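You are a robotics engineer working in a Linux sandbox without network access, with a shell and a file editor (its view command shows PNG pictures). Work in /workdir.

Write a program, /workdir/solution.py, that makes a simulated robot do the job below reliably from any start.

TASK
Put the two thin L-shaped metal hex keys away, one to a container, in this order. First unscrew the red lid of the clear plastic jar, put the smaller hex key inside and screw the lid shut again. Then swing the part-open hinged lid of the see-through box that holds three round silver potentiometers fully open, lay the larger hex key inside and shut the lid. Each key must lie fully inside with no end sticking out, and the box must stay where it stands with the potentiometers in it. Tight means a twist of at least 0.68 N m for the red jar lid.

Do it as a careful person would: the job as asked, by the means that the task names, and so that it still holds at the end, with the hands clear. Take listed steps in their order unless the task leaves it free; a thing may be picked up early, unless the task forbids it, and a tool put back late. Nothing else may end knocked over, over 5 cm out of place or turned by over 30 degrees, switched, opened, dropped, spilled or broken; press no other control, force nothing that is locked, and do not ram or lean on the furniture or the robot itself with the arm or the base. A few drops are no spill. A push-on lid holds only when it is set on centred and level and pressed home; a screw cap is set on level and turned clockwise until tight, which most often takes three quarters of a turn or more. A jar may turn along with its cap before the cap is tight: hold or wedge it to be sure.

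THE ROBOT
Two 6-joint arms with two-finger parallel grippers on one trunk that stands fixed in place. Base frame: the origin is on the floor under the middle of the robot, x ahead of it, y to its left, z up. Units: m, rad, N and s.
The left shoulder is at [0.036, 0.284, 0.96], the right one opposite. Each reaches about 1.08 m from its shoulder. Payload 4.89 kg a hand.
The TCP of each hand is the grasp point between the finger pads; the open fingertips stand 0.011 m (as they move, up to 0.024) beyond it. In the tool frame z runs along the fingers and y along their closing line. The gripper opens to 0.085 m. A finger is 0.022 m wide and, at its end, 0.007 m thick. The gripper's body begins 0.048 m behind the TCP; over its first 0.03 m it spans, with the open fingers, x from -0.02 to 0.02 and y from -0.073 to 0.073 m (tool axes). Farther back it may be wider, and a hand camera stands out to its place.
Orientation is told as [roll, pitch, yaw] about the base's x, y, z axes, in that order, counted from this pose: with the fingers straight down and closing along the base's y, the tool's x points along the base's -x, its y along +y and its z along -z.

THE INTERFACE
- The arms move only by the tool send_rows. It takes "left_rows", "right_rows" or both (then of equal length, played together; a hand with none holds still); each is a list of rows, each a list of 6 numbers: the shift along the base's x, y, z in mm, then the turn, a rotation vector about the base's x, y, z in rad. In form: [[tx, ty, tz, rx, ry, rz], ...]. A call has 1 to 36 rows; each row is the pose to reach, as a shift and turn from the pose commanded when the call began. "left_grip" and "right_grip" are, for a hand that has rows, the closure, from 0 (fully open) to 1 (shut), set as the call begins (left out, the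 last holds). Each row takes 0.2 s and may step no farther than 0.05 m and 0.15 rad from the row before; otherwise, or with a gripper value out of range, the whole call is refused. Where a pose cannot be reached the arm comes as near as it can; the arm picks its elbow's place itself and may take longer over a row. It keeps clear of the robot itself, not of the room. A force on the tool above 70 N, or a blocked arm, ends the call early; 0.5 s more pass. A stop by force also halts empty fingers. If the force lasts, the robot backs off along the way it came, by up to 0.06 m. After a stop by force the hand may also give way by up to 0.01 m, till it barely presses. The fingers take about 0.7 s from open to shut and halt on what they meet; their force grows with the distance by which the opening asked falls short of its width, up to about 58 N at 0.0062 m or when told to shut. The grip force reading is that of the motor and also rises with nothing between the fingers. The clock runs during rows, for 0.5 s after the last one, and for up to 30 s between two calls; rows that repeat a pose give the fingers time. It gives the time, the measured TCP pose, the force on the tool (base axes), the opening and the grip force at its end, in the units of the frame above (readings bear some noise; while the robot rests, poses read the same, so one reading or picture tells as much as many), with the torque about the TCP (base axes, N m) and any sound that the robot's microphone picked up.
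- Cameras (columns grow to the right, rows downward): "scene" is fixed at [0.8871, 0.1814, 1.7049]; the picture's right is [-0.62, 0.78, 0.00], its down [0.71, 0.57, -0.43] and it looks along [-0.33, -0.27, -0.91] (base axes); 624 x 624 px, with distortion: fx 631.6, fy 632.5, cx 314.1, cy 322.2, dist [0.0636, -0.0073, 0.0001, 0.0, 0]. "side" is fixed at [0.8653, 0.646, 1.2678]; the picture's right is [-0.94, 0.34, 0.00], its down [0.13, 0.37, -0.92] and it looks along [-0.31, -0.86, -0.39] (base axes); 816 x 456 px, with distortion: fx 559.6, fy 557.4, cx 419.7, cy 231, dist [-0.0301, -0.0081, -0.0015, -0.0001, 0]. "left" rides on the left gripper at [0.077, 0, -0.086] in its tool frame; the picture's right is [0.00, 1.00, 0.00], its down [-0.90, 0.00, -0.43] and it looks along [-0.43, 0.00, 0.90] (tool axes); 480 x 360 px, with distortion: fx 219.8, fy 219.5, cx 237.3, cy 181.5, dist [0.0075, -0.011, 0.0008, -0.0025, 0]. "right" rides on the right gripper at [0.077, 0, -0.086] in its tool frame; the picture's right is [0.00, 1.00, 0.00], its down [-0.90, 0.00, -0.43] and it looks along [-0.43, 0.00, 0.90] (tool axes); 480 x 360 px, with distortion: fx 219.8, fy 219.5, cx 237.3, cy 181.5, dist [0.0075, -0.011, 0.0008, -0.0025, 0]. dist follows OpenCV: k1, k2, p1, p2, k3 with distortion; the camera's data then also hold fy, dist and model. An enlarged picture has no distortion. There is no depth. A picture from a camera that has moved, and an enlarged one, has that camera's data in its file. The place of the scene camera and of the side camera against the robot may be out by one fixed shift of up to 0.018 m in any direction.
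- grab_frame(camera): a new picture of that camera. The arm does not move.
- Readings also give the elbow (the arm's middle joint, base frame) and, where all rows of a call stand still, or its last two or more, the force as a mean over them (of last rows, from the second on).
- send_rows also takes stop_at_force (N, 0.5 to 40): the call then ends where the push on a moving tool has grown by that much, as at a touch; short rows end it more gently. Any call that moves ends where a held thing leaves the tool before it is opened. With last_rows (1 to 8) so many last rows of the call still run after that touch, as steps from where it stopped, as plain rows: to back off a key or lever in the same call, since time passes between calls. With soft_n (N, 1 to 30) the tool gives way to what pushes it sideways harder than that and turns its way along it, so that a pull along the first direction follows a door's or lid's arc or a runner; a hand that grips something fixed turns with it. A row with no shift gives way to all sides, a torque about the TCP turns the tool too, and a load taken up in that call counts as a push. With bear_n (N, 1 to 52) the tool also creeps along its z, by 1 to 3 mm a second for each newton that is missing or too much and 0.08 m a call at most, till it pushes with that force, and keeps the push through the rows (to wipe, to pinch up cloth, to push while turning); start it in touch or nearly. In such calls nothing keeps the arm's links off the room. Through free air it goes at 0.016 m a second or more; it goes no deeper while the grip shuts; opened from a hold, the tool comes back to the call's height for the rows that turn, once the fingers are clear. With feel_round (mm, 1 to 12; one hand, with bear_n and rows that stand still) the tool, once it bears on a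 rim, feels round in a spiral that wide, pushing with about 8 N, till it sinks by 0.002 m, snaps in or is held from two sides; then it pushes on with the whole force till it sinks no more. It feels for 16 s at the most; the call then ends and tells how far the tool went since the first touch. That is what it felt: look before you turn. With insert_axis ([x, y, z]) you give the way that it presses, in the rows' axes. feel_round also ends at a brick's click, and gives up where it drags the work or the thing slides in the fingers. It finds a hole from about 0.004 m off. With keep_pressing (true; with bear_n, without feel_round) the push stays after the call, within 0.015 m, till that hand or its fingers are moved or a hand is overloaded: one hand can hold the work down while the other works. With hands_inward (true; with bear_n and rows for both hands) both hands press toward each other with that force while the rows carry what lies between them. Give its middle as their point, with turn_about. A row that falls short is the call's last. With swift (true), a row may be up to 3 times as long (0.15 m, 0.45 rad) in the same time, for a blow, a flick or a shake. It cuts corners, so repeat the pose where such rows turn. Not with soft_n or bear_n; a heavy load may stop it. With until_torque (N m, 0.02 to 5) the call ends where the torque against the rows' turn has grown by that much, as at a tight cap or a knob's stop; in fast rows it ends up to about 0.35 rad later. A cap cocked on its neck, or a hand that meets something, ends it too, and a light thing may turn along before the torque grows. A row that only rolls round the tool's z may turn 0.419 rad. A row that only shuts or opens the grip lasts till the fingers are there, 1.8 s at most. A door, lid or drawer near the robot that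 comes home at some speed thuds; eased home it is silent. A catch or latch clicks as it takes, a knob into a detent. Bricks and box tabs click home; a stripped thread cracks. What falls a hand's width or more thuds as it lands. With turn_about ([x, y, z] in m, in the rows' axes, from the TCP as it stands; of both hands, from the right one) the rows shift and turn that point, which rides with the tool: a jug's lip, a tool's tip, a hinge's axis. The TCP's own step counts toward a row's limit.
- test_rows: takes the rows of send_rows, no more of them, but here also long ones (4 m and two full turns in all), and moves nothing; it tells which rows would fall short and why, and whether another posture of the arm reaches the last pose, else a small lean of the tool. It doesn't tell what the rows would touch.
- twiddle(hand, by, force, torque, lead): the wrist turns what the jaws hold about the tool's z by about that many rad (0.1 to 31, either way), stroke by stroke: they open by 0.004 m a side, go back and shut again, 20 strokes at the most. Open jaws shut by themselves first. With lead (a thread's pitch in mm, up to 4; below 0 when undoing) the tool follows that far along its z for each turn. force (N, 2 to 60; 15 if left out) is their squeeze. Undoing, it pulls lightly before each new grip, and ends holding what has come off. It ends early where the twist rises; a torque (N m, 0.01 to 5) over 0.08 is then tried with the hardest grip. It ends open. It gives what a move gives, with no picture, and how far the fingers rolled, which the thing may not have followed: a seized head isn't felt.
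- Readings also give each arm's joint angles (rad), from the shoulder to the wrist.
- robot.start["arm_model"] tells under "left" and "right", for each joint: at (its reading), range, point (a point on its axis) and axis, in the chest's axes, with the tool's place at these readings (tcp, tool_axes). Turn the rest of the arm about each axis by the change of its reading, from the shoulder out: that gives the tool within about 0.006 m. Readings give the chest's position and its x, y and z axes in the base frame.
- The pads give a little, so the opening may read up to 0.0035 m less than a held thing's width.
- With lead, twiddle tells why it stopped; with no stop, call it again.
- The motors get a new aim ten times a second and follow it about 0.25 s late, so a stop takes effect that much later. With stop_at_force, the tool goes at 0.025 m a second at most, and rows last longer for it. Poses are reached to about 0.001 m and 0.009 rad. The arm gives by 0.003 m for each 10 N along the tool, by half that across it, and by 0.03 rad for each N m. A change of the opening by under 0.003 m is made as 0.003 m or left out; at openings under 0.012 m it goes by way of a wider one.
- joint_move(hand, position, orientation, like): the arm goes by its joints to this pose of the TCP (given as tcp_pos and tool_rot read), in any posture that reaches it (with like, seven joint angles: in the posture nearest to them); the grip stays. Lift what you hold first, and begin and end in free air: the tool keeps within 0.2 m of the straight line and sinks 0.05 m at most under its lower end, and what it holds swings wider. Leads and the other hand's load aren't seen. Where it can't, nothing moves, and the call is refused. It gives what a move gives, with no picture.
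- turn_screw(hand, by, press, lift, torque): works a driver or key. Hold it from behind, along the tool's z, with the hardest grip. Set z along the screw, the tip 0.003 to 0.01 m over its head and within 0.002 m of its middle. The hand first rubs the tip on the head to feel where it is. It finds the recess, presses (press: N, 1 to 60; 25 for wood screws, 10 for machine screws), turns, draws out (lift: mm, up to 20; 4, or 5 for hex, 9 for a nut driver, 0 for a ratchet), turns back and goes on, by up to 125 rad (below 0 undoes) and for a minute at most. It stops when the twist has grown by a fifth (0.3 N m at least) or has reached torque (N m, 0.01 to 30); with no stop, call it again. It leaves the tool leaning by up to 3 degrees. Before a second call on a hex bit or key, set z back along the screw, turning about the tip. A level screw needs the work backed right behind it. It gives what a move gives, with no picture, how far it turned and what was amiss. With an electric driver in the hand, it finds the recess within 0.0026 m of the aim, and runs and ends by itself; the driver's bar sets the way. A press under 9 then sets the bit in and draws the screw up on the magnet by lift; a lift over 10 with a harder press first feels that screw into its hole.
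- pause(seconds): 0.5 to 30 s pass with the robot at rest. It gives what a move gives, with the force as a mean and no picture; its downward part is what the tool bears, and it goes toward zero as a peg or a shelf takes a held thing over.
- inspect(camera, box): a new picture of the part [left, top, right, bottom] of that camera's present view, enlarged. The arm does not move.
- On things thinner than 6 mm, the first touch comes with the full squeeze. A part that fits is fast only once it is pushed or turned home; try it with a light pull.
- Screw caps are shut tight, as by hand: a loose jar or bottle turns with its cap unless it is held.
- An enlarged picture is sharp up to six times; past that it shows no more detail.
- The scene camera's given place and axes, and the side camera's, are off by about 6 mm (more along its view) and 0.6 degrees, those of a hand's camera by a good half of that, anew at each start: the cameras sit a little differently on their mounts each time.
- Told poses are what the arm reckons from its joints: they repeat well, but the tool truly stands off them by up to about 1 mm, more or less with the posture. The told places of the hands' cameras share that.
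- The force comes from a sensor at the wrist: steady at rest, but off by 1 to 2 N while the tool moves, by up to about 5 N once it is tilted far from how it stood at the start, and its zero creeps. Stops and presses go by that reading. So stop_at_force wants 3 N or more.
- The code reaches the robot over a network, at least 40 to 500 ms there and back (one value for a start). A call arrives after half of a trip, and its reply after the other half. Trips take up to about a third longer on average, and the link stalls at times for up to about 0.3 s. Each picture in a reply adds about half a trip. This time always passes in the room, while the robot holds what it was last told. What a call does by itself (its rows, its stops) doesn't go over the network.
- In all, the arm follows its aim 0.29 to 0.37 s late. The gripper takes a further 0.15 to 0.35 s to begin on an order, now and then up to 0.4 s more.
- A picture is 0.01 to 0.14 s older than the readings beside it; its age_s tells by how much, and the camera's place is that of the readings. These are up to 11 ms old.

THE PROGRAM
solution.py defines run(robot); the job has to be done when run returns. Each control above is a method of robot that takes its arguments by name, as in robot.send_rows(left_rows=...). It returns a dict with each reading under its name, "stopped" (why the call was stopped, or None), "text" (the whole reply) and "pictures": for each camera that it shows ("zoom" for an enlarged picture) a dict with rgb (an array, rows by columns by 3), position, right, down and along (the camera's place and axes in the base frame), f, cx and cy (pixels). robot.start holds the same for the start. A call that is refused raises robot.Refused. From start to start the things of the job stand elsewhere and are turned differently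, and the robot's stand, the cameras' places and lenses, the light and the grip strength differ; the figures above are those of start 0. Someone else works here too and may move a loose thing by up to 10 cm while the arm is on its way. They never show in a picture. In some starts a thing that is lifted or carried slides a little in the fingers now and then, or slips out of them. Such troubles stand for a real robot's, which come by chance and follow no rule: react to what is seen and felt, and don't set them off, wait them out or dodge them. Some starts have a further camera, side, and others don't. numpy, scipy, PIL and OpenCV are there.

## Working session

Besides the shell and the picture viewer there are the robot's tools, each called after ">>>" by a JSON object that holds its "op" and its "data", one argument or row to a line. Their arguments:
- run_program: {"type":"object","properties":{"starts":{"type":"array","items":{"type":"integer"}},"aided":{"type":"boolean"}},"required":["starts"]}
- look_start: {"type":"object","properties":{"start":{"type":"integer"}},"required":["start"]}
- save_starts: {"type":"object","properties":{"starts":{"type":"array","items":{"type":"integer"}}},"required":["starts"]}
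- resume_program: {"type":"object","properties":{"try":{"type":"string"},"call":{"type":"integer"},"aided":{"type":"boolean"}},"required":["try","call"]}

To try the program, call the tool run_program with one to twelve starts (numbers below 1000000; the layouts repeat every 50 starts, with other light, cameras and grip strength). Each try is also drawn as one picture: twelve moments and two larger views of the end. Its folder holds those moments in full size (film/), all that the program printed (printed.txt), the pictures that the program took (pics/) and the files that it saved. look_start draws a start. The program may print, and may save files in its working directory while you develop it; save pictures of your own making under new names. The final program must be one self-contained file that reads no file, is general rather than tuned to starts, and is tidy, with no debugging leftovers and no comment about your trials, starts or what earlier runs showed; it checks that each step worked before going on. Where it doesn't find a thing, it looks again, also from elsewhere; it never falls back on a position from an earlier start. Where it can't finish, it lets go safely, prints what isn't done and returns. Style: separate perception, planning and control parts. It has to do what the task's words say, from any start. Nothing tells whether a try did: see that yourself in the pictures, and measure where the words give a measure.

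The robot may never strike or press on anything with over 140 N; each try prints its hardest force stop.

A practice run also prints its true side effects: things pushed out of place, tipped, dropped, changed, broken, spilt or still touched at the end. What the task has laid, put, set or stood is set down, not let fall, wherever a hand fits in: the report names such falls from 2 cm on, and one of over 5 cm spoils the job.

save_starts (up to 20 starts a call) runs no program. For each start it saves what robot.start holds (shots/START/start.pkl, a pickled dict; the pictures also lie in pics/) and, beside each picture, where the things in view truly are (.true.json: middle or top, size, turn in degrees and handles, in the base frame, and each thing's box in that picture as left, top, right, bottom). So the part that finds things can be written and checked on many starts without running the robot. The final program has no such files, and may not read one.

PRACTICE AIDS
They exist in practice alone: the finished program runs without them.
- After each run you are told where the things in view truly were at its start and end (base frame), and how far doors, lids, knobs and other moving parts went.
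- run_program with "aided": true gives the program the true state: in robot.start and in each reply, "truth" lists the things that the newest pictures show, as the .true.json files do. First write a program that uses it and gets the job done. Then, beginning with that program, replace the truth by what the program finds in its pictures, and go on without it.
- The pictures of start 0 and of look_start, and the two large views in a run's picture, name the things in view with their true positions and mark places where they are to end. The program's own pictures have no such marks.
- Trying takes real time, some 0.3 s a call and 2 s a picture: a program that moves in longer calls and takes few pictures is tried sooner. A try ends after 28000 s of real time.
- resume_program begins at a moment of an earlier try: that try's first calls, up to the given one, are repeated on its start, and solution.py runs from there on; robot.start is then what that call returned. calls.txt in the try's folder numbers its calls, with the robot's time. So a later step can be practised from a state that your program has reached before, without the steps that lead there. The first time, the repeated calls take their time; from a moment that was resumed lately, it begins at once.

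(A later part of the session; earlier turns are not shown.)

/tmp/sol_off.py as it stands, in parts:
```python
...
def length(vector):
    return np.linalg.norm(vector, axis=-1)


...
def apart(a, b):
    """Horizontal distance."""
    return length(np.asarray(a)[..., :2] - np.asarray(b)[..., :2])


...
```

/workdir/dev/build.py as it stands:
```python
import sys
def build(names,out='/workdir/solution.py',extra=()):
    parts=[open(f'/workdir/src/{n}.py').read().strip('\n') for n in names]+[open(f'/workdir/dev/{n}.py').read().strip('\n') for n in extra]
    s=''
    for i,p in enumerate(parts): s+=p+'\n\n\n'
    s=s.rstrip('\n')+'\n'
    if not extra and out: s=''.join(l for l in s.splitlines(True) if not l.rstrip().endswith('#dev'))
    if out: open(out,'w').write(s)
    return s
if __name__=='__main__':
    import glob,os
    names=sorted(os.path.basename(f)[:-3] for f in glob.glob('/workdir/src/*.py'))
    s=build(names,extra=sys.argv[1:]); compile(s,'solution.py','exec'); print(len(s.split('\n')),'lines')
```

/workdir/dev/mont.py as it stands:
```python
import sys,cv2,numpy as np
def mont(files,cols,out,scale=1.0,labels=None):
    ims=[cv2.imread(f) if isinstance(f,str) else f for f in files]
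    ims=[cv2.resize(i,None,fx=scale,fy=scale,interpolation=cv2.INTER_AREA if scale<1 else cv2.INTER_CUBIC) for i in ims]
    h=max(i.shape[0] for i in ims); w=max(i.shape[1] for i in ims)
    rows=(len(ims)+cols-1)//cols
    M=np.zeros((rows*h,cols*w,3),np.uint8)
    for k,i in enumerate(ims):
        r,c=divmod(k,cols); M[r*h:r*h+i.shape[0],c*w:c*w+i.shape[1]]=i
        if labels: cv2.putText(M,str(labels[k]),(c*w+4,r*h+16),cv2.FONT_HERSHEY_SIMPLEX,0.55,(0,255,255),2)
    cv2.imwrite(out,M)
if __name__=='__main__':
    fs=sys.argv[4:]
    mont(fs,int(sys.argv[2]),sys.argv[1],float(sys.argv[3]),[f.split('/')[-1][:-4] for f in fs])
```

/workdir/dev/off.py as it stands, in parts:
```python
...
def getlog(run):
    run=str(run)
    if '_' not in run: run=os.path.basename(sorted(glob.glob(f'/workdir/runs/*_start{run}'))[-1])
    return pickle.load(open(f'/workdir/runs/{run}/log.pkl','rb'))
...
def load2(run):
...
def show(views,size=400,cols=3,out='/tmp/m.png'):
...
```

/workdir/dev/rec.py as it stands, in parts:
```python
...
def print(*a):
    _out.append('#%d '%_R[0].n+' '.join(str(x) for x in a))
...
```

>>> {"op": "run_program", "data": {
  "starts": [88,82,61],
  "aided": true
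}}

```text
start 88: the program ran to its end; ended at 4193 s after 2155 calls; force stops 0; side effects: hex key on the floor; picture: runs/030_start88/film.png
truly, at the start (base frame, m): plastic jar middle [0.82, -0.22, 0.903], turned -90.0 degrees; small hex key middle [0.683, 0.005, 0.862], turned -24.0 degrees; clear box lid middle [0.831, -0.02, 0.922], turned to 49.7 degrees (shut 0.0, open 120.0); large hex key middle [0.688, -0.072, 0.862], turned 95.0 degrees; clear parts box middle [0.82, -0.02, 0.878], turned -90.0 degrees; red jar lid middle [0.82, -0.22, 0.94], turned -90.0 degrees
truly, at the end (base frame, m): plastic jar middle [0.82, -0.22, 0.903], turned -90.0 degrees; small hex key middle [0.436, -0.158, 0.002], turned 103.0 degrees; clear box lid middle [0.87, -0.021, 0.925], turned to 120.0 degrees (shut 0.0, open 120.0); large hex key middle [0.782, -0.057, 0.869], turned 87.0 degrees; clear parts box middle [0.822, -0.019, 0.878], turned -92.0 degrees; potentiometer shaft middle [0.824, -0.019, 0.887], turned to 0.0 degrees (shut 0.0, open 300.0); potentiometer shaft middle [0.824, 0.012, 0.887], turned to 0.0 degrees (shut 0.0, open 300.0); potentiometer shaft middle [0.824, -0.05, 0.887], turned to 0.0 degrees (shut 0.0, open 300.0); volume potentiometer middle [0.821, -0.019, 0.873], turned -83.0 degrees; volume potentiometer middle [0.821, 0.012, 0.873], turned -91.0 degrees; volume potentiometer middle [0.821, -0.051, 0.873], turned -75.0 degrees; tester switch middle [0.939, 0.046, 0.88], turned to -12.0 degrees (shut -12.0, open 12.0); router switch middle [0.986, -0.13, 0.989], turned to -12.0 degrees (shut -12.0, open 12.0); cream spare pickup middle [0.995, 0.005, 0.87], turned 2.0 degrees; white spare pickup middle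 [0.995, -0.035, 0.87], turned -3.0 degrees; router battery middle [1.025, -0.13, 1.05], turned -90.0 degrees
truly, parts that move: clear box lid turns from 0 (shut) to 120 (open) degrees: 49.7 at the start, 49.7 to 120 on the way, 120 at the end; long clamp handle turns from -540 (shut) to 1440 (open) degrees: -100 at the start, -100 to -100 on the way, -100 at the end; long clamp head slides from -40 (shut) to 39 (open) mm: 0 at the start, 0 to 0 on the way, 0 at the end; long clamp jaw slides from -3 (shut) to 8 (open) mm: -0.5 at the start, -0.5 to -0.5 on the way, -0.5 at the end; vice jaw slides from 0 (shut) to 100 (open) mm: -0 at the start, -0 to -0 on the way, -0 at the end; potentiometer shaft turns from 0 (shut) to 300 (open) degrees: -0 at the start, -0 to -0 on the way, 0 at the end; tape hook slides from 0 (shut) to 45 (open) mm: -0 at the start, -0 to -0 on the way, -0 at the end; potentiometer shaft turns from 0 (shut) to 300 (open) degrees: 0 at the start, 0 to 0 on the way, 0 at the end

start 82: the program ran to its end; ended at 884 s after 418 calls; force stops 0; side effects: none; picture: runs/030_start82/film.png
truly, at the start (base frame, m): plastic jar middle [0.77, -0.17, 0.903], turned -90.0 degrees; small hex key middle [0.761, -0.07, 0.862], turned 111.0 degrees; clear box lid middle [0.781, 0.03, 0.922], turned to 49.7 degrees (shut 0.0, open 120.0); large hex key middle [0.628, 0.191, 0.862], turned -95.0 degrees; clear parts box middle [0.77, 0.03, 0.878], turned -90.0 degrees; red jar lid middle [0.77, -0.17, 0.94], turned -90.0 degrees; tape hook middle [0.693, 0.352, 0.872], slid to -0.0 (shut 0.0, open 0.045); small tape measure middle [0.715, 0.384, 0.873], turned -90.0 degrees; potentiometer shaft middle [0.773, 0.0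, 0.887], turned to -0.0 degrees (shut 0.0, open 300.0); long clamp handle middle [0.553, 0.627, 1.015], turned to -100.0 degrees (shut -540.0, open 1440.0); vice jaw middle [0.571, 0.42, 0.812], slid to -0.0 (shut 0.0, open 0.1); volume potentiometer middle [0.77, -0.001, 0.873], turned -74.0 degrees; potentiometer shaft middle [0.773, 0.031, 0.887], turned to 0.0 degrees (shut 0.0, open 300.0)
truly, at the end (base frame, m): plastic jar middle [0.77, -0.17, 0.903], turned -90.0 degrees; small hex key middle [0.766, -0.335, 0.862], turned -53.0 degrees; clear box lid middle [0.817, 0.03, 0.925], turned to 119.0 degrees (shut 0.0, open 120.0); large hex key middle [0.687, 0.027, 0.862], turned 170.0 degrees; clear parts box middle [0.77, 0.03, 0.878], turned -90.0 degrees; potentiometer shaft middle [0.773, 0.031, 0.887], turned to 0.0 degrees (shut 0.0, open 300.0); potentiometer shaft middle [0.773, 0.0, 0.887], turned to 0.0 degrees (shut 0.0, open 300.0); volume potentiometer middle [0.77, 0.03, 0.873], turned -82.0 degrees; potentiometer shaft middle [0.773, 0.062, 0.887], turned to 0.0 degrees (shut 0.0, open 300.0); volume potentiometer middle [0.77, -0.001, 0.873], turned -74.0 degrees; volume potentiometer middle [0.77, 0.062, 0.873], turned -90.0 degrees; red jar lid middle [0.676, -0.09, 0.869], turned -68.0 degrees; tester switch middle [0.889, 0.096, 0.88], turned to -12.0 degrees (shut -12.0, open 12.0); white spare pickup middle [0.945, 0.015, 0.87], turned -3.0 degrees; cream spare pickup middle [0.945, 0.055, 0.87], turned 2.0 degrees; router switch middle [0.936, -0.08, 0.989], turned to -12.0 degrees (shut -12.0, open 12.0)
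truly, parts that move: clear box lid turns from 0 (shut) to 120 (open) degrees: 49.7 at the start, 49.7 to 119 on the way, 119 at the end; tape hook slides from 0 (shut) to 45 (open) mm: -0 at the start, -0 to -0 on the way, -0 at the end; potentiometer shaft turns from 0 (shut) to 300 (open) degrees: -0 at the start, -0 to -0 on the way, 0 at the end; long clamp handle turns from -540 (shut) to 1440 (open) degrees: -100 at the start, -100 to -100 on the way, -100 at the end; vice jaw slides from 0 (shut) to 100 (open) mm: -0 at the start, -0 to -0 on the way, -0 at the end; potentiometer shaft turns from 0 (shut) to 300 (open) degrees: 0 at the start, 0 to 0 on the way, 0 at the end; long clamp head slides from -40 (shut) to 39 (open) mm: 0 at the start, 0 to 0 on the way, 0 at the end; long clamp jaw slides from -3 (shut) to 8 (open) mm: -0.5 at the start, -0.5 to -0.5 on the way, -0.5 at the end

start 61: the program ran to its end; ended at 1911 s after 1051 calls; force stops 0; side effects: none; picture: runs/030_start61/film.png
truly, at the start (base frame, m): plastic jar middle [0.77, -0.22, 0.903], turned -90.0 degrees; small hex key middle [0.649, -0.104, 0.862], turned -69.0 degrees; clear box lid middle [0.781, -0.02, 0.922], turned to 49.7 degrees (shut 0.0, open 120.0); large hex key middle [0.628, 0.145, 0.862], turned 41.0 degrees; clear parts box middle [0.77, -0.02, 0.878], turned -90.0 degrees; red jar lid middle [0.77, -0.22, 0.94], turned -90.0 degrees
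truly, at the end (base frame, m): plastic jar middle [0.769, -0.219, 0.903], turned -90.0 degrees; small hex key middle [0.675, -0.011, 0.862], turned 124.0 degrees; clear box lid middle [0.819, -0.019, 0.925], turned to 120.0 degrees (shut 0.0, open 120.0); large hex key middle [0.691, 0.075, 0.862], turned 136.0 degrees; clear parts box middle [0.771, -0.02, 0.878], turned -89.0 degrees; potentiometer shaft middle [0.772, 0.012, 0.887], turned to 0.0 degrees (shut 0.0, open 300.0); volume potentiometer middle [0.769, 0.012, 0.873], turned -88.0 degrees; potentiometer shaft middle [0.774, -0.02, 0.887], turned to 0.0 degrees (shut 0.0, open 300.0); volume potentiometer middle [0.771, -0.021, 0.873], turned -80.0 degrees; potentiometer shaft middle [0.774, -0.05, 0.887], turned to 0.0 degrees (shut 0.0, open 300.0); volume potentiometer middle [0.771, -0.051, 0.873], turned -73.0 degrees; red jar lid middle [0.678, -0.132, 0.869], turned -51.0 degrees; tester switch middle [0.889, 0.046, 0.88], turned to -12.0 degrees (shut -12.0, open 12.0); tape hook middle [0.693, 0.302, 0.872], slid to -0.0 (shut 0.0, open 0.045); long clamp handle middle [0.553, 0.577, 1.015], turned to -100.0 degrees (shut -540.0, open 1440.0); mahogany chip middle [0.9, 0.19, 0.865], turned -75.0 degrees
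truly, parts that move: clear box lid turns from 0 (shut) to 120 (open) degrees: 49.7 at the start, 49.7 to 120 on the way, 120 at the end; long clamp handle turns from -540 (shut) to 1440 (open) degrees: -100 at the start, -100 to -100 on the way, -100 at the end; long clamp head slides from -40 (shut) to 39 (open) mm: 0 at the start, 0 to 0 on the way, 0 at the end; long clamp jaw slides from -3 (shut) to 8 (open) mm: -0.5 at the start, -0.5 to -0.5 on the way, -0.5 at the end; vice jaw slides from 0 (shut) to 100 (open) mm: -0 at the start, -0 to -0 on the way, -0 at the end; tape hook slides from 0 (shut) to 45 (open) mm: -0 at the start, -0 to -0 on the way, -0 at the end; potentiometer shaft turns from 0 (shut) to 300 (open) degrees: -0 at the start, -0 to -0 on the way, 0 at the end; potentiometer shaft turns from 0 (shut) to 300 (open) degrees: 0 at the start, 0 to 0 on the way, -0 at the end
```

```bash
cd /workdir; grep -v "askew score\|hover look" runs/030_start88/out.txt | cut -c1-170 | head -75
```

```text
#42 Done: find the things.
#50 holder sees [-2.1  0.1 89. ]
#87 Done: open the jar.
#103 JAR [ 0.5 -0.   0. ]
#119 JAR [0.  0.1 0. ]
#148 DROP small hex key [0.8213, -0.0191, 0.8601] -0.014 [0.756, -0.395, 0.874] 90
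#161 changed places [[0.756, -0.394]]
#169 askew small hex key [0.7671, -0.3966, 0.8601] 0.061 [ 0.757 -0.395  0.876]
#171 clearing True False False True
#192 changed places [[0.718, -0.177], [0.767, -0.357]]
#202 askew small hex key [0.7568, -0.395, 0.8601] 0.061 [ 0.796 -0.371  0.866]
#204 clearing False False True True
#220 changed places [[0.718, -0.177], [0.767, -0.357]]
#230 askew small hex key [0.8097, -0.3713, 0.8601] 0.061 [ 0.797 -0.37   0.865]
#232 clearing False False True True
#247 changed places [[0.718, -0.177], [0.767, -0.357]]
#257 askew small hex key [0.8114, -0.3701, 0.8601] 0.061 [ 0.798 -0.37   0.865]
#257 changed places [[0.718, -0.177], [0.767, -0.357]]
#263 askew small hex key [0.7674, -0.3574, 0.8601] 0.061 [ 0.795 -0.362  0.865]
#265 clearing False False True True
#280 changed places [[0.718, -0.177], [0.767, -0.357]]
#290 askew small hex key [0.8095, -0.3617, 0.8601] 0.061 [ 0.797 -0.366  0.865]
#290 changed places [[0.718, -0.177], [0.767, -0.357]]
#296 askew small hex key [0.7674, -0.3574, 0.8601] 0.061 [ 0.795 -0.357  0.864]
#298 clearing False False True True
#304 trouble the small hex key does not come to lie within reach
#318 changed places [[0.718, -0.177], [0.767, -0.357]]
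#328 askew small hex key [0.8087, -0.357, 0.8601] 0.061 [ 0.798 -0.371  0.865]
#328 changed places [[0.718, -0.177], [0.767, -0.357]]
#334 askew small hex key [0.7674, -0.3574, 0.8601] 0.061 [ 0.796 -0.363  0.865]
#340 askew small hex key [0.7184, -0.1771, 0.8601] 0.061 [ 0.691 -0.207  0.875]
#341 clearing True False False True
#362 changed places [[0.754, -0.339]]
#370 askew small hex key [0.6908, -0.2065, 0.8601] 0.061 None
#370 changed places [[0.754, -0.339]]
#376 askew small hex key [0.754, -0.339, 0.8601] 0.061 [ 0.715 -0.35   0.876]
#377 clearing True False False True
#398 changed places [[0.719, -0.177], [0.767, -0.357]]
#408 askew small hex key [0.7154, -0.3501, 0.8601] 0.061 None
#408 changed places [[0.719, -0.177], [0.767, -0.357]]
#414 askew small hex key [0.7673, -0.3574, 0.8601] 0.061 [ 0.795 -0.362  0.866]
#420 askew small hex key [0.7189, -0.1771, 0.8601] 0.061 [ 0.692 -0.205  0.876]
#421 clearing True False False True
#442 changed places [[0.755, -0.339]]
#450 askew small hex key [0.6918, -0.2054, 0.8601] 0.061 None
#450 changed places [[0.755, -0.339]]
#456 askew small hex key [0.7546, -0.3395, 0.8601] 0.061 [ 0.717 -0.35   0.877]
#457 clearing True False False True
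#478 changed places [[0.719, -0.176], [0.767, -0.357]]
#488 askew small hex key [0.7174, -0.3497, 0.8601] 0.061 [ 0.77  -0.329  0.866]
#489 clearing False False True True
#496 trouble the small hex key does not come to lie within reach
#510 changed places [[0.719, -0.176], [0.767, -0.357]]
#520 askew small hex key [0.7841, -0.3292, 0.8601] 0.061 [ 0.796 -0.36   0.865]
#520 changed places [[0.719, -0.176], [0.767, -0.357]]
#526 askew small hex key [0.7674, -0.3574, 0.8601] 0.061 [ 0.796 -0.357  0.864]
#532 askew small hex key [0.719, -0.1764, 0.8601] 0.061 [ 0.693 -0.203  0.876]
#533 clearing True False False True
#554 changed places [[0.754, -0.339]]
#562 askew small hex key [0.6926, -0.2029, 0.8601] 0.061 None
#562 changed places [[0.754, -0.339]]
#568 askew small hex key [0.7544, -0.3391, 0.8601] 0.061 [ 0.717 -0.347  0.877]
#569 clearing True False False True
#590 changed places [[0.719, -0.177], [0.767, -0.357]]
#600 askew small hex key [0.7169, -0.3474, 0.8601] 0.061 None
#600 changed places [[0.719, -0.177], [0.767, -0.357]]
#606 askew small hex key [0.7673, -0.3574, 0.8601] 0.061 [ 0.795 -0.357  0.865]
#612 askew small hex key [0.7191, -0.1766, 0.8601] 0.061 [ 0.693 -0.203  0.877]
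#613 clearing True False False True
#634 changed places [[0.755, -0.339]]
#642 askew small hex key [0.693, -0.2027, 0.8601] 0.061 None
#642 changed places [[0.755, -0.339]]
#648 askew small hex key [0.7547, -0.3392, 0.8601] 0.061 [ 0.718 -0.347  0.877]
#649 clearing True False False True
#670 changed places [[0.719, -0.177], [0.767, -0.358]]
```

```bash
cd /workdir && cat > /tmp/b16.py <<'E'
exec(open('/workdir/dev/off.py').read())
run=sys.argv[1]
log,ex=getlog(run)
for n in ('small hex key','large hex key'):
  last=None
  for e in log:
    t=e['truth'].get(n)
    if t and e['pictures']:
        c=(np.round(t['centre'],3).tolist(),t.get('yaw'),t.get('tilt'))
        if last is None or length(np.array(c[0])-last[0])>0.003: print(n[:5],e['call'],e['tag'][-50:],c); last=c
E
python /tmp/b16.py 030_start88; cat > /tmp/b17.py <<'E'
exec(open('/workdir/dev/off.py').read())
V,L=load2(sys.argv[1]); a,b=map(int,sys.argv[2:4])
ks=[k for k in V if isinstance(k,int) and a<=k<=b and (len(sys.argv)>4 or 'scene_views' not in V[k].tag)]
show([V[k] for k in ks][:15],size=330,cols=5)
E
python /tmp/b17.py 030_start88 149 204
```

```text
small 0  ([0.683, 0.005, 0.862], -24.0, 0)
small 151 loose_lid/_find/finds_near/finds/glance/close_up ([0.756, -0.395, 0.874], -69.0, 90)
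small 186 key/key/anywhere/near/_level/finds/glance/close_up ([0.691, -0.206, 0.874], -98.0, 90)
small 356 key/key/anywhere/near/_level/finds/glance/close_up ([0.716, -0.349, 0.874], -96.0, 90)
small 392 key/key/anywhere/near/_level/finds/glance/close_up ([0.692, -0.205, 0.874], -96.0, 90)
small 436 key/key/anywhere/near/_level/finds/glance/close_up ([0.717, -0.348, 0.874], -95.0, 90)
small 472 key/key/anywhere/near/_level/finds/glance/close_up ([0.692, -0.203, 0.874], -94.0, 90)
small 548 key/key/anywhere/near/_level/finds/glance/close_up ([0.717, -0.347, 0.874], -94.0, 90)
small 584 key/key/anywhere/near/_level/finds/glance/close_up ([0.693, -0.202, 0.874], -94.0, 90)
small 628 key/key/anywhere/near/_level/finds/glance/close_up ([0.718, -0.346, 0.874], -94.0, 90)
small 664 key/key/anywhere/near/_level/finds/glance/close_up ([0.694, -0.202, 0.874], -93.0, 90)
small 710 loose_lid/_find/finds_near/finds/glance/close_up ([0.718, -0.346, 0.874], -93.0, 90)
small 749 key/key/anywhere/near/_level/finds/glance/close_up ([0.81, -0.42, 0.867], -93.0, 90)
small 777 key/key/anywhere/near/_level/finds/glance/close_up ([0.816, -0.42, 0.862], -35.0, 0)
small 801 loose_lid/_find/finds_near/finds/glance/close_up ([0.71, -0.289, 0.862], 162.0, 180)
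small 851 loose_lid/_find/finds_near/finds/glance/close_up ([0.695, -0.194, 0.88], 133.0, 180)
small 886 key/key/anywhere/near/_level/finds/glance/close_up ([0.747, -0.338, 0.862], 112.0, 180)
small 909 loose_lid/_find/finds_near/finds/glance/close_up ([0.436, -0.158, 0.002], 103.0, 180)
large 0  ([0.688, -0.072, 0.862], 95.0, 0)
large 1935 s_near_its_place/near/_level/finds/glance/close_up ([0.762, 0.013, 0.862], -91.0, 180)
large 1969 s_near_its_place/near/_level/finds/glance/close_up ([0.782, -0.057, 0.869], 87.0, 90)
```

View /tmp/m.png

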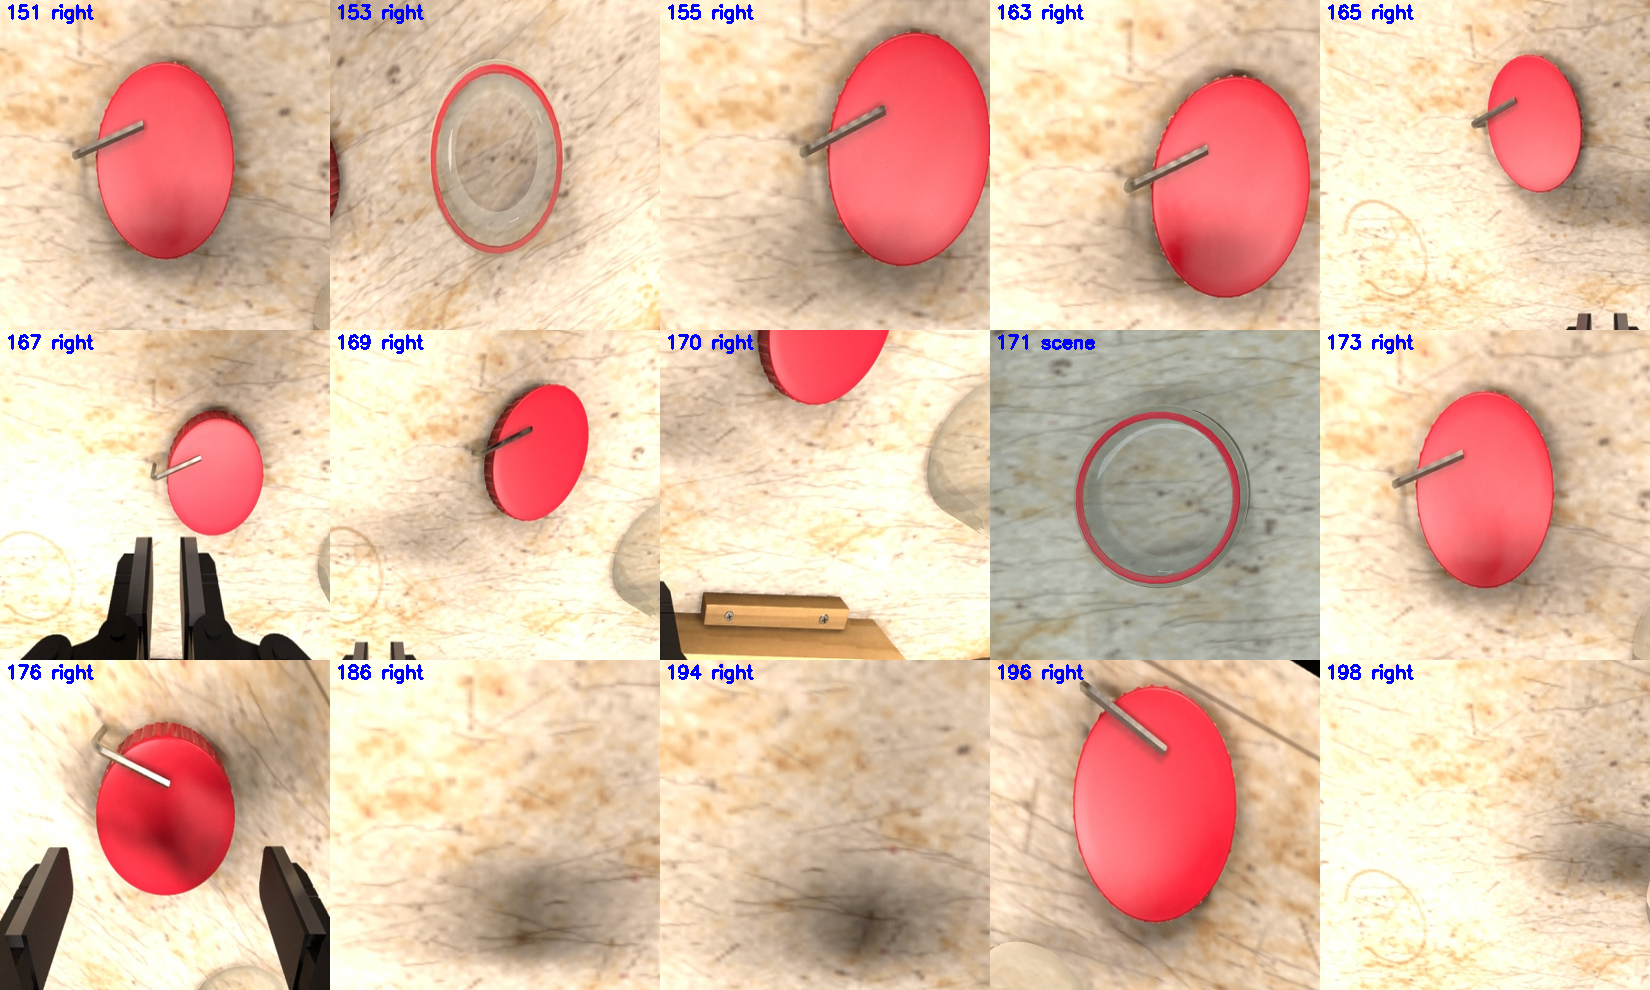

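```bash
cd /workdir && cat > /tmp/b18.py <<'E'
exec(open('/workdir/dev/off.py').read())
import re
for run in sys.argv[1:]:
    log,ex=getlog(run); T={e['call']:e['truth'] for e in log}; sc=None; good=[];bad=[];none=[]
    for l in open(f'runs/{run}/out.txt'):
        m=re.match(r'#(\d+) askew score ([-\d.]+)',l)
        if m: sc=float(m[2]); continue
        m=re.match(r'#(\d+) askew (\w+ hex key) \[(.*?)\] [\d.]+ (.*)',l)
        if m:
            t=np.array(T[int(m[1])][m[2]]['centre']); foot=np.array(eval(m[3]))
            if m[4].strip()=='None': none.append((int(m[1]),sc,round(1000*apart(foot,t))))
            else:
                d=length(np.array([float(x) for x in m[4].strip('[] \n').split()])-t); (good if d<0.012 else bad).append((int(m[1]),sc)+((round(1000*d),) if d>0.012 else ()))
    print(run,'\n good',good,'\n bad',bad,'\n none near',[n for n in none if n[2]<50],'\n none far',[n[1] for n in none if n[2]>=50])
E
python /tmp/b18.py 030_start88 030_start82 030_start61; grep -v "askew score\|hover look\|changed places" runs/030_start88/out.txt | awk -F'[# ]' '($2>735 && $2<935) || $2>1925' | cut -c1-150 | head -50
```

```text
030_start88 
 good [(169, 0.57), (340, 0.63), (376, 0.59), (420, 0.63), (456, 0.58), (532, 0.62), (568, 0.59), (612, 0.65), (648, 0.6), (692, 0.65), (734, 0.6), (765, 0.57), (871, 0.72), (1987, 0.49), (2026, 0.54), (2074, 0.53), (2095, 0.58), (2113, 0.57), (2134, 0.53), (2152, 0.56)] 
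 bad [(202, 0.35, 196), (230, 0.34, 195), (257, 0.35, 196), (263, 0.33, 188), (290, 0.35, 192), (296, 0.33, 184), (328, 0.35, 197), (334, 0.31, 189), (414, 0.35, 188), (488, 0.27, 148), (520, 0.33, 189), (526, 0.34, 186), (606, 0.35, 186), (686, 0.34, 198), (929, 0.45, 896), (966, 0.38, 926), (1004, 0.33, 956), (1032, 0.35, 955), (1059, 0.35, 956), (1065, 0.33, 956), (1071, 0.44, 899), (1113, 0.38, 925), (1151, 0.34, 955), (1157, 0.44, 900), (1193, 0.4, 926), (1231, 0.34, 956), (1237, 0.43, 898), (1273, 0.39, 926), (1317, 0.34, 955), (1323, 0.44, 899), (1359, 0.38, 925), (1397, 0.32, 958), (1425, 0.36, 959), (1452, 0.36, 958), (1458, 0.34, 958), (1464, 0.44, 899), (1506, 0.38, 925), (1544, 0.34, 957), (1550, 0.44, 900), (1586, 0.39, 926), (1624, 0.34, 957), (1630, 0.43, 900), (1666, 0.38, 923), (1710, 0.33, 958), (1716, 0.45, 900), (1752, 0.39, 926), (1790, 0.32, 958), (1796, 0.43, 901), (1832, 0.37, 925), (1870, 0.34, 956), (1876, 0.44, 901), (2009, 0.56, 23), (2048, 0.55, 30)] 
 none near [] 
 none far [0.11, 0.25, 0.12, 0.12, 0.26, 0.12, 0.26, 0.11, 0.13, 0.26, 0.12, 0.22, 0.14, 0.23, 0.12, 0.26, 0.12, 0.23, 0.13, 0.23, 0.17, 0.23, 0.11, 0.24, 0.13, 0.25, 0.13, 0.22]
030_start82 
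 good [(248, 0.41)] 
 bad [(375, 0.54, 20)] 
 none near [] 
 none far []
030_start61 
 good [(220, 0.58), (253, 0.56), (307, 0.6), (343, 0.61), (472, 0.62), (508, 0.58), (605, 0.62), (648, 0.55), (682, 0.58), (763, 0.5), (779, 0.48), (809, 0.61), (918, 0.59), (938, 0.6), (944, 0.59), (1039, 0.62)] 
 bad [(375, 0.29, 213), (402, 0.35, 258), (428, 0.35, 260), (460, 0.34, 262), (466, 0.35, 261), (540, 0.28, 215), (567, 0.35, 250), (593, 0.36, 263), (599, 0.35, 264)] 
 none near [] 
 none far [0.23, 0.25]
#765 askew small hex key [0.8061, -0.4189, 0.8601] 0.061 [ 0.81  -0.42   0.871]
#767 clearing False False True True
#783 find 0.47 [ 0.819 -0.419  0.862] True
#799 DROP small hex key [0.8213, -0.0191, 0.8601] -0.014 [0.71, -0.289, 0.862] 180
#819 find 0.37 [ 0.709 -0.283  0.862] True
#820 clearing True False False False
#847 trouble the right hand did not get to [ 0.688 -0.161  0.911]: stopped in row 17 (right hand): the held thing left the tool; the commanded pose is
#871 askew small hex key [0.6846, -0.1671, 0.8601] 0.061 [ 0.694 -0.19   0.881]
#892 find 0.49 [ 0.747 -0.334  0.862] True
#907 DROP small hex key [0.8213, -0.0191, 0.8601] -0.014 [0.436, -0.158, 0.002] 180
#929 askew small hex key [0.6774, -0.1872, 0.8601] 0.061 [ 0.675 -0.183  0.865]
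#931 clearing True False False True
#1933 DROP large hex key [0.821, -0.0194, 0.8601] -0.024 [0.762, 0.013, 0.862] 180
#1945 find 0.45 [0.761 0.012 0.862] True
#1967 DROP large hex key [0.8218, -0.0187, 0.8601] -0.016 [0.782, -0.057, 0.869] 90
#1987 askew large hex key [0.7855, -0.0367, 0.8601] 0.061 [ 0.782 -0.056  0.873]
#1992 second opinion [120. 101. 120.]
#2009 askew large hex key [0.7824, -0.0563, 0.8601] 0.061 [ 0.782 -0.066  0.89 ]
#2010 clearing False False False False
#2010 trouble no hand gets at the large hex key
#2026 askew large hex key [0.7816, -0.0664, 0.8601] 0.061 [ 0.781 -0.056  0.872]
#2031 second opinion [120. 100. 120.]
#2048 askew large hex key [0.7808, -0.056, 0.8601] 0.061 [ 0.781 -0.065  0.898]
#2056 trouble the right hand did not get hold of the large hex key
#2074 askew large hex key [0.7809, -0.065, 0.8601] 0.061 [ 0.781 -0.056  0.873]
#2079 second opinion [120.  99. 120.]
#2095 askew large hex key [0.7807, -0.056, 0.8601] 0.061 [ 0.782 -0.056  0.873]
#2096 clearing False False False False
#2096 trouble no hand gets at the large hex key
#2113 askew large hex key [0.7815, -0.0559, 0.8601] 0.061 [ 0.781 -0.065  0.87 ]
#2118 second opinion [120. 100. 120.]
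#2134 askew large hex key [0.781, -0.0652, 0.8601] 0.061 [ 0.781 -0.056  0.873]
#2135 clearing False False False False
#2135 trouble no hand gets at the large hex key
#2152 askew large hex key [0.7805, -0.0561, 0.8601] 0.061 [ 0.782 -0.056  0.872]
#2155 changed 319
#2155 IN {'name': 'large hex key', 'centre': [0.782, -0.057, 0.869], 'size': [0.053, 0.054, 0.004], 'yaw': 87.0, 'tilt': 90, 'foot_top_z': [0.832, 0.9
```

```bash
cd /workdir && for s in 82 61; do grep -v "askew score\|hover look\|changed places" runs/030_start$s/out.txt | sed 's/ hex key//; s/\[0\.[0-9]*, -*0\.[0-9]*, 0\.86[0-9]*\] -*0\.[0-9]* //' | cut -c1-120 | tail -n +4; done; python /tmp/b16.py 030_start61 | cut -c1-10,45-
```

```text
#107 JAR [-0.2  0.7  0. ]
#123 JAR [-0.1  0.   0. ]
#151 DROP small [0.777, -0.3, 0.862] 0
#163 find 0.56 [ 0.775 -0.298  0.862] True
#177 DROP small [0.677, -0.311, 0.862] 0
#197 find 0.34 [ 0.675 -0.309  0.862] True
#227 DROP small [0.761, -0.332, 0.862] 0
#240 find 0.37 [ 0.764 -0.332  0.862] False
#242 find 0.38 [ 0.764 -0.331  0.862] False
#248 askew small [ 0.764 -0.333  0.865]
#250 clearing True False False False
#283 flap 48.8
#290 flap 120.0
#290 Done: open the box.
#313 DROP large [0.741, 0.086, 0.862] 180
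#321 find 0.57 [0.74  0.09  0.863] True
#340 DROP large [0.71, -0.019, 0.871] 90
#351 find 0.45 [ 0.702 -0.037  0.863] True
#375 askew large [ 0.704 -0.036  0.863]
#385 DROP large [0.703, 0.001, 0.862] 0
#398 find 0.52 [0.702 0.001 0.863] True
#56 holder sees [-2.3  1.3 89. ]
#94 Done: open the jar.
#110 JAR [-0.7  0.9  0. ]
#126 JAR [-0.6  0.9  0. ]
#153 DROP small [0.7711, -0.0196, 0.8594] -0.003 [0.752, -0.391, 0.862] 0
#167 find 0.32 [ 0.753 -0.391  0.861] True
#168 clearing True False False False
#198 DROP small [0.7711, -0.0196, 0.8594] -0.003 [0.654, -0.113, 0.874] 98
#220 askew small [0.6453, -0.1118, 0.8594] 0.061 [ 0.653 -0.115  0.877]
#253 askew small [0.6673, -0.0203, 0.8594] 0.061 [ 0.666 -0.024  0.87 ]
#254 clearing False False True True
#271 find 0.58 [ 0.667 -0.013  0.861] True
#285 DROP small [0.7711, -0.0196, 0.8594] -0.003 [0.655, -0.126, 0.874] 72
#307 askew small [0.6484, -0.1185, 0.8594] 0.061 [ 0.654 -0.127  0.875]
#308 clearing True False False True
#337 askew small [0.6541, -0.1267, 0.8594] 0.061 None
#343 askew small [0.7106, -0.3403, 0.8594] 0.061 [ 0.666 -0.316  0.875]
#344 clearing True False False True
#375 askew small [0.666, -0.3158, 0.8594] 0.061 [ 0.72  -0.328  0.867]
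#376 clearing False False True True
#402 askew small [0.7345, -0.3281, 0.8594] 0.061 [ 0.747 -0.366  0.864]
#403 clearing False False True True
#428 askew small [0.7606, -0.366, 0.8594] 0.061 [ 0.747 -0.368  0.864]
#430 clearing False False True True
#436 trouble the small does not come to lie within reach
#460 askew small [0.7613, -0.3682, 0.8594] 0.061 [ 0.747 -0.37   0.865]
#466 askew small [0.7297, -0.3584, 0.8594] 0.061 [ 0.746 -0.37   0.866]
#472 askew small [0.6837, -0.1282, 0.8594] 0.061 [ 0.652 -0.129  0.877]
#473 clearing True False False True
#502 askew small [0.6524, -0.1289, 0.8594] 0.061 None
#508 askew small [0.711, -0.3398, 0.8594] 0.061 [ 0.667 -0.314  0.875]
#509 clearing True False False True
#540 askew small [0.6667, -0.3142, 0.8594] 0.061 [ 0.72  -0.329  0.866]
#541 clearing False False True True
#567 askew small [0.7339, -0.3292, 0.8594] 0.061 [ 0.745 -0.357  0.864]
#568 clearing False False True True
#593 askew small [0.7593, -0.3565, 0.8594] 0.061 [ 0.747 -0.37   0.866]
#599 askew small [0.7297, -0.3585, 0.8594] 0.061 [ 0.747 -0.372  0.864]
#605 askew small [0.684, -0.1275, 0.8594] 0.061 [ 0.652 -0.128  0.876]
#618 trouble the small does not come to lie within reach
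#648 askew small [0.6671, -0.0202, 0.8594] 0.061 [ 0.67  -0.025  0.87 ]
#649 clearing True False False True
#682 askew small [0.67, -0.0246, 0.8594] 0.061 [ 0.67  -0.025  0.869]
#683 clearing False False True True
#699 find 0.53 [ 0.671 -0.014  0.861] True
#717 flap 48.6
#723 flap 120.0
#723 Done: open the box.
#749 DROP large [0.7715, -0.0196, 0.8594] -0.003 [0.766, 0.019, 0.88] 98
#763 askew large [0.7669, 0.0298, 0.8594] 0.061 [0.766 0.02  0.883]
#779 askew large [0.7662, 0.0202, 0.8594] 0.061 [0.766 0.02  0.883]
#809 askew large [0.7491, 0.1107, 0.8594] 0.061 [0.745 0.114 0.872]
#810 clearing False False True True
#824 find 0.64 [0.735 0.118 0.861] True
#839 DROP large [0.771, -0.0185, 0.8594] -0.012 [0.782, -0.099, 0.862] 0
#850 find 0.51 [ 0.779 -0.102  0.861] True
#867 DROP large [0.7718, -0.0197, 0.8594] -0.006 [0.729, -0.048, 0.862] 0
#878 find 0.48 [ 0.726 -0.049  0.861] True
#884 clearing False False False False
#884 trouble no hand gets at the large
#902 clearing False False False False
#902 trouble no hand gets at the large
#918 askew large [0.7257, -0.0474, 0.8594] 0.061 [ 0.726 -0.048  0.863]
#921 changed 22
#938 askew large [0.7257, -0.0474, 0.8594] 0.061 [ 0.726 -0.048  0.862]
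#944 askew large [0.7274, -0.0475, 0.8594] 0.061 [ 0.726 -0.048  0.863]
#952 find 0.36 [0.876 0.374 0.861] False
#970 find 0.38 [0.861 0.374 0.861] False
#974 trouble the large is not to be seen
#982 clearing False False False False
#982 trouble no hand gets at the large
#1001 clearing False False False False
#1019 find 0.51 [ 0.722 -0.078  0.861] True
#1039 askew large [0.7221, -0.0783, 0.8594] 0.061 [ 0.722 -0.079  0.863]
small 0  (
small 155 lance/close_up ([0.752, -0.391, 0.862], -80.0, 0)
small 200 lance/close_up ([0.654, -0.113, 0.874], 172.0, 98)
small 235 /glance/close_up ([0.666, -0.024, 0.867], 180.0, 90)
small 264 /glance/close_up ([0.666, -0.018, 0.862], 122.0, 180)
small 287 lance/close_up ([0.655, -0.126, 0.874], -173.0, 72)
small 323 /glance/close_up ([0.665, -0.318, 0.874], 171.0, 90)
small 359 /glance/close_up ([0.653, -0.126, 0.874], 173.0, 90)
small 488 /glance/close_up ([0.666, -0.317, 0.874], 175.0, 90)
small 524 /glance/close_up ([0.653, -0.125, 0.874], 177.0, 90)
small 622 lance/close_up ([0.67, -0.025, 0.867], 179.0, 90)
small 692 /glance/close_up ([0.67, -0.018, 0.862], 122.0, 180)
small 717 /glance/close_up ([0.675, -0.011, 0.862], 124.0, 180)
large 0  (
large 751 /glance/close_up ([0.766, 0.019, 0.88], 64.0, 98)
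large 795 /glance/close_up ([0.745, 0.112, 0.869], 75.0, 90)
large 818 /glance/close_up ([0.738, 0.114, 0.862], 126.0, 0)
large 841 /glance/close_up ([0.782, -0.099, 0.862], -173.0, 0)
large 869 /glance/close_up ([0.729, -0.048, 0.862], 144.0, 0)
large 1013s/glance/close_up ([0.727, -0.081, 0.862], 137.0, 0)
```

```bash
cd /workdir && wc -l src/*.py && ls runs | tail -5 && cat dev/build.py && cat dev/ed.py
```

```text
    17 src/00_header.py
   126 src/10_geometry.py
   115 src/15_shapes.py
    78 src/20_view.py
    81 src/21_survey.py
    78 src/22_ground.py
   185 src/23_keys.py
    49 src/24_jar.py
    95 src/25_box.py
    93 src/26_sights.py
    65 src/30_chain.py
   187 src/31_routes.py
    82 src/32_layout.py
   190 src/33_keyplans.py
   105 src/34_lidplans.py
   125 src/40_control.py
    59 src/41_mover.py
   133 src/42_skills.py
   275 src/50_lookout.py
   364 src/60_job.py
  2502 total
029_start95
029_start99
030_start61
030_start82
030_start88
import sys
def build(names,out='/workdir/solution.py',extra=()):
    parts=[open(f'/workdir/src/{n}.py').read().strip('\n') for n in names]+[open(f'/workdir/dev/{n}.py').read().strip('\n') for n in extra]
    s=''
    for i,p in enumerate(parts): s+=p+'\n\n\n'
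    s=s.rstrip('\n')+'\n'
    if not extra and out: s=''.join(l for l in s.splitlines(True) if not l.rstrip().endswith('#dev'))
    if out: open(out,'w').write(s)
    return s
if __name__=='__main__':
    import glob,os
    names=sorted(os.path.basename(f)[:-3] for f in glob.glob('/workdir/src/*.py'))
    s=build(names,extra=sys.argv[1:]); compile(s,'solution.py','exec'); print(len(s.split('\n')),'lines')
def sub(p,a,b):
    import glob
    p=glob.glob('/workdir/src/'+p+'*')[0]; s=open(p).read(); assert s.count(a)==1,(p,s.count(a),a); open(p,'w').write(s.replace(a,b))
```

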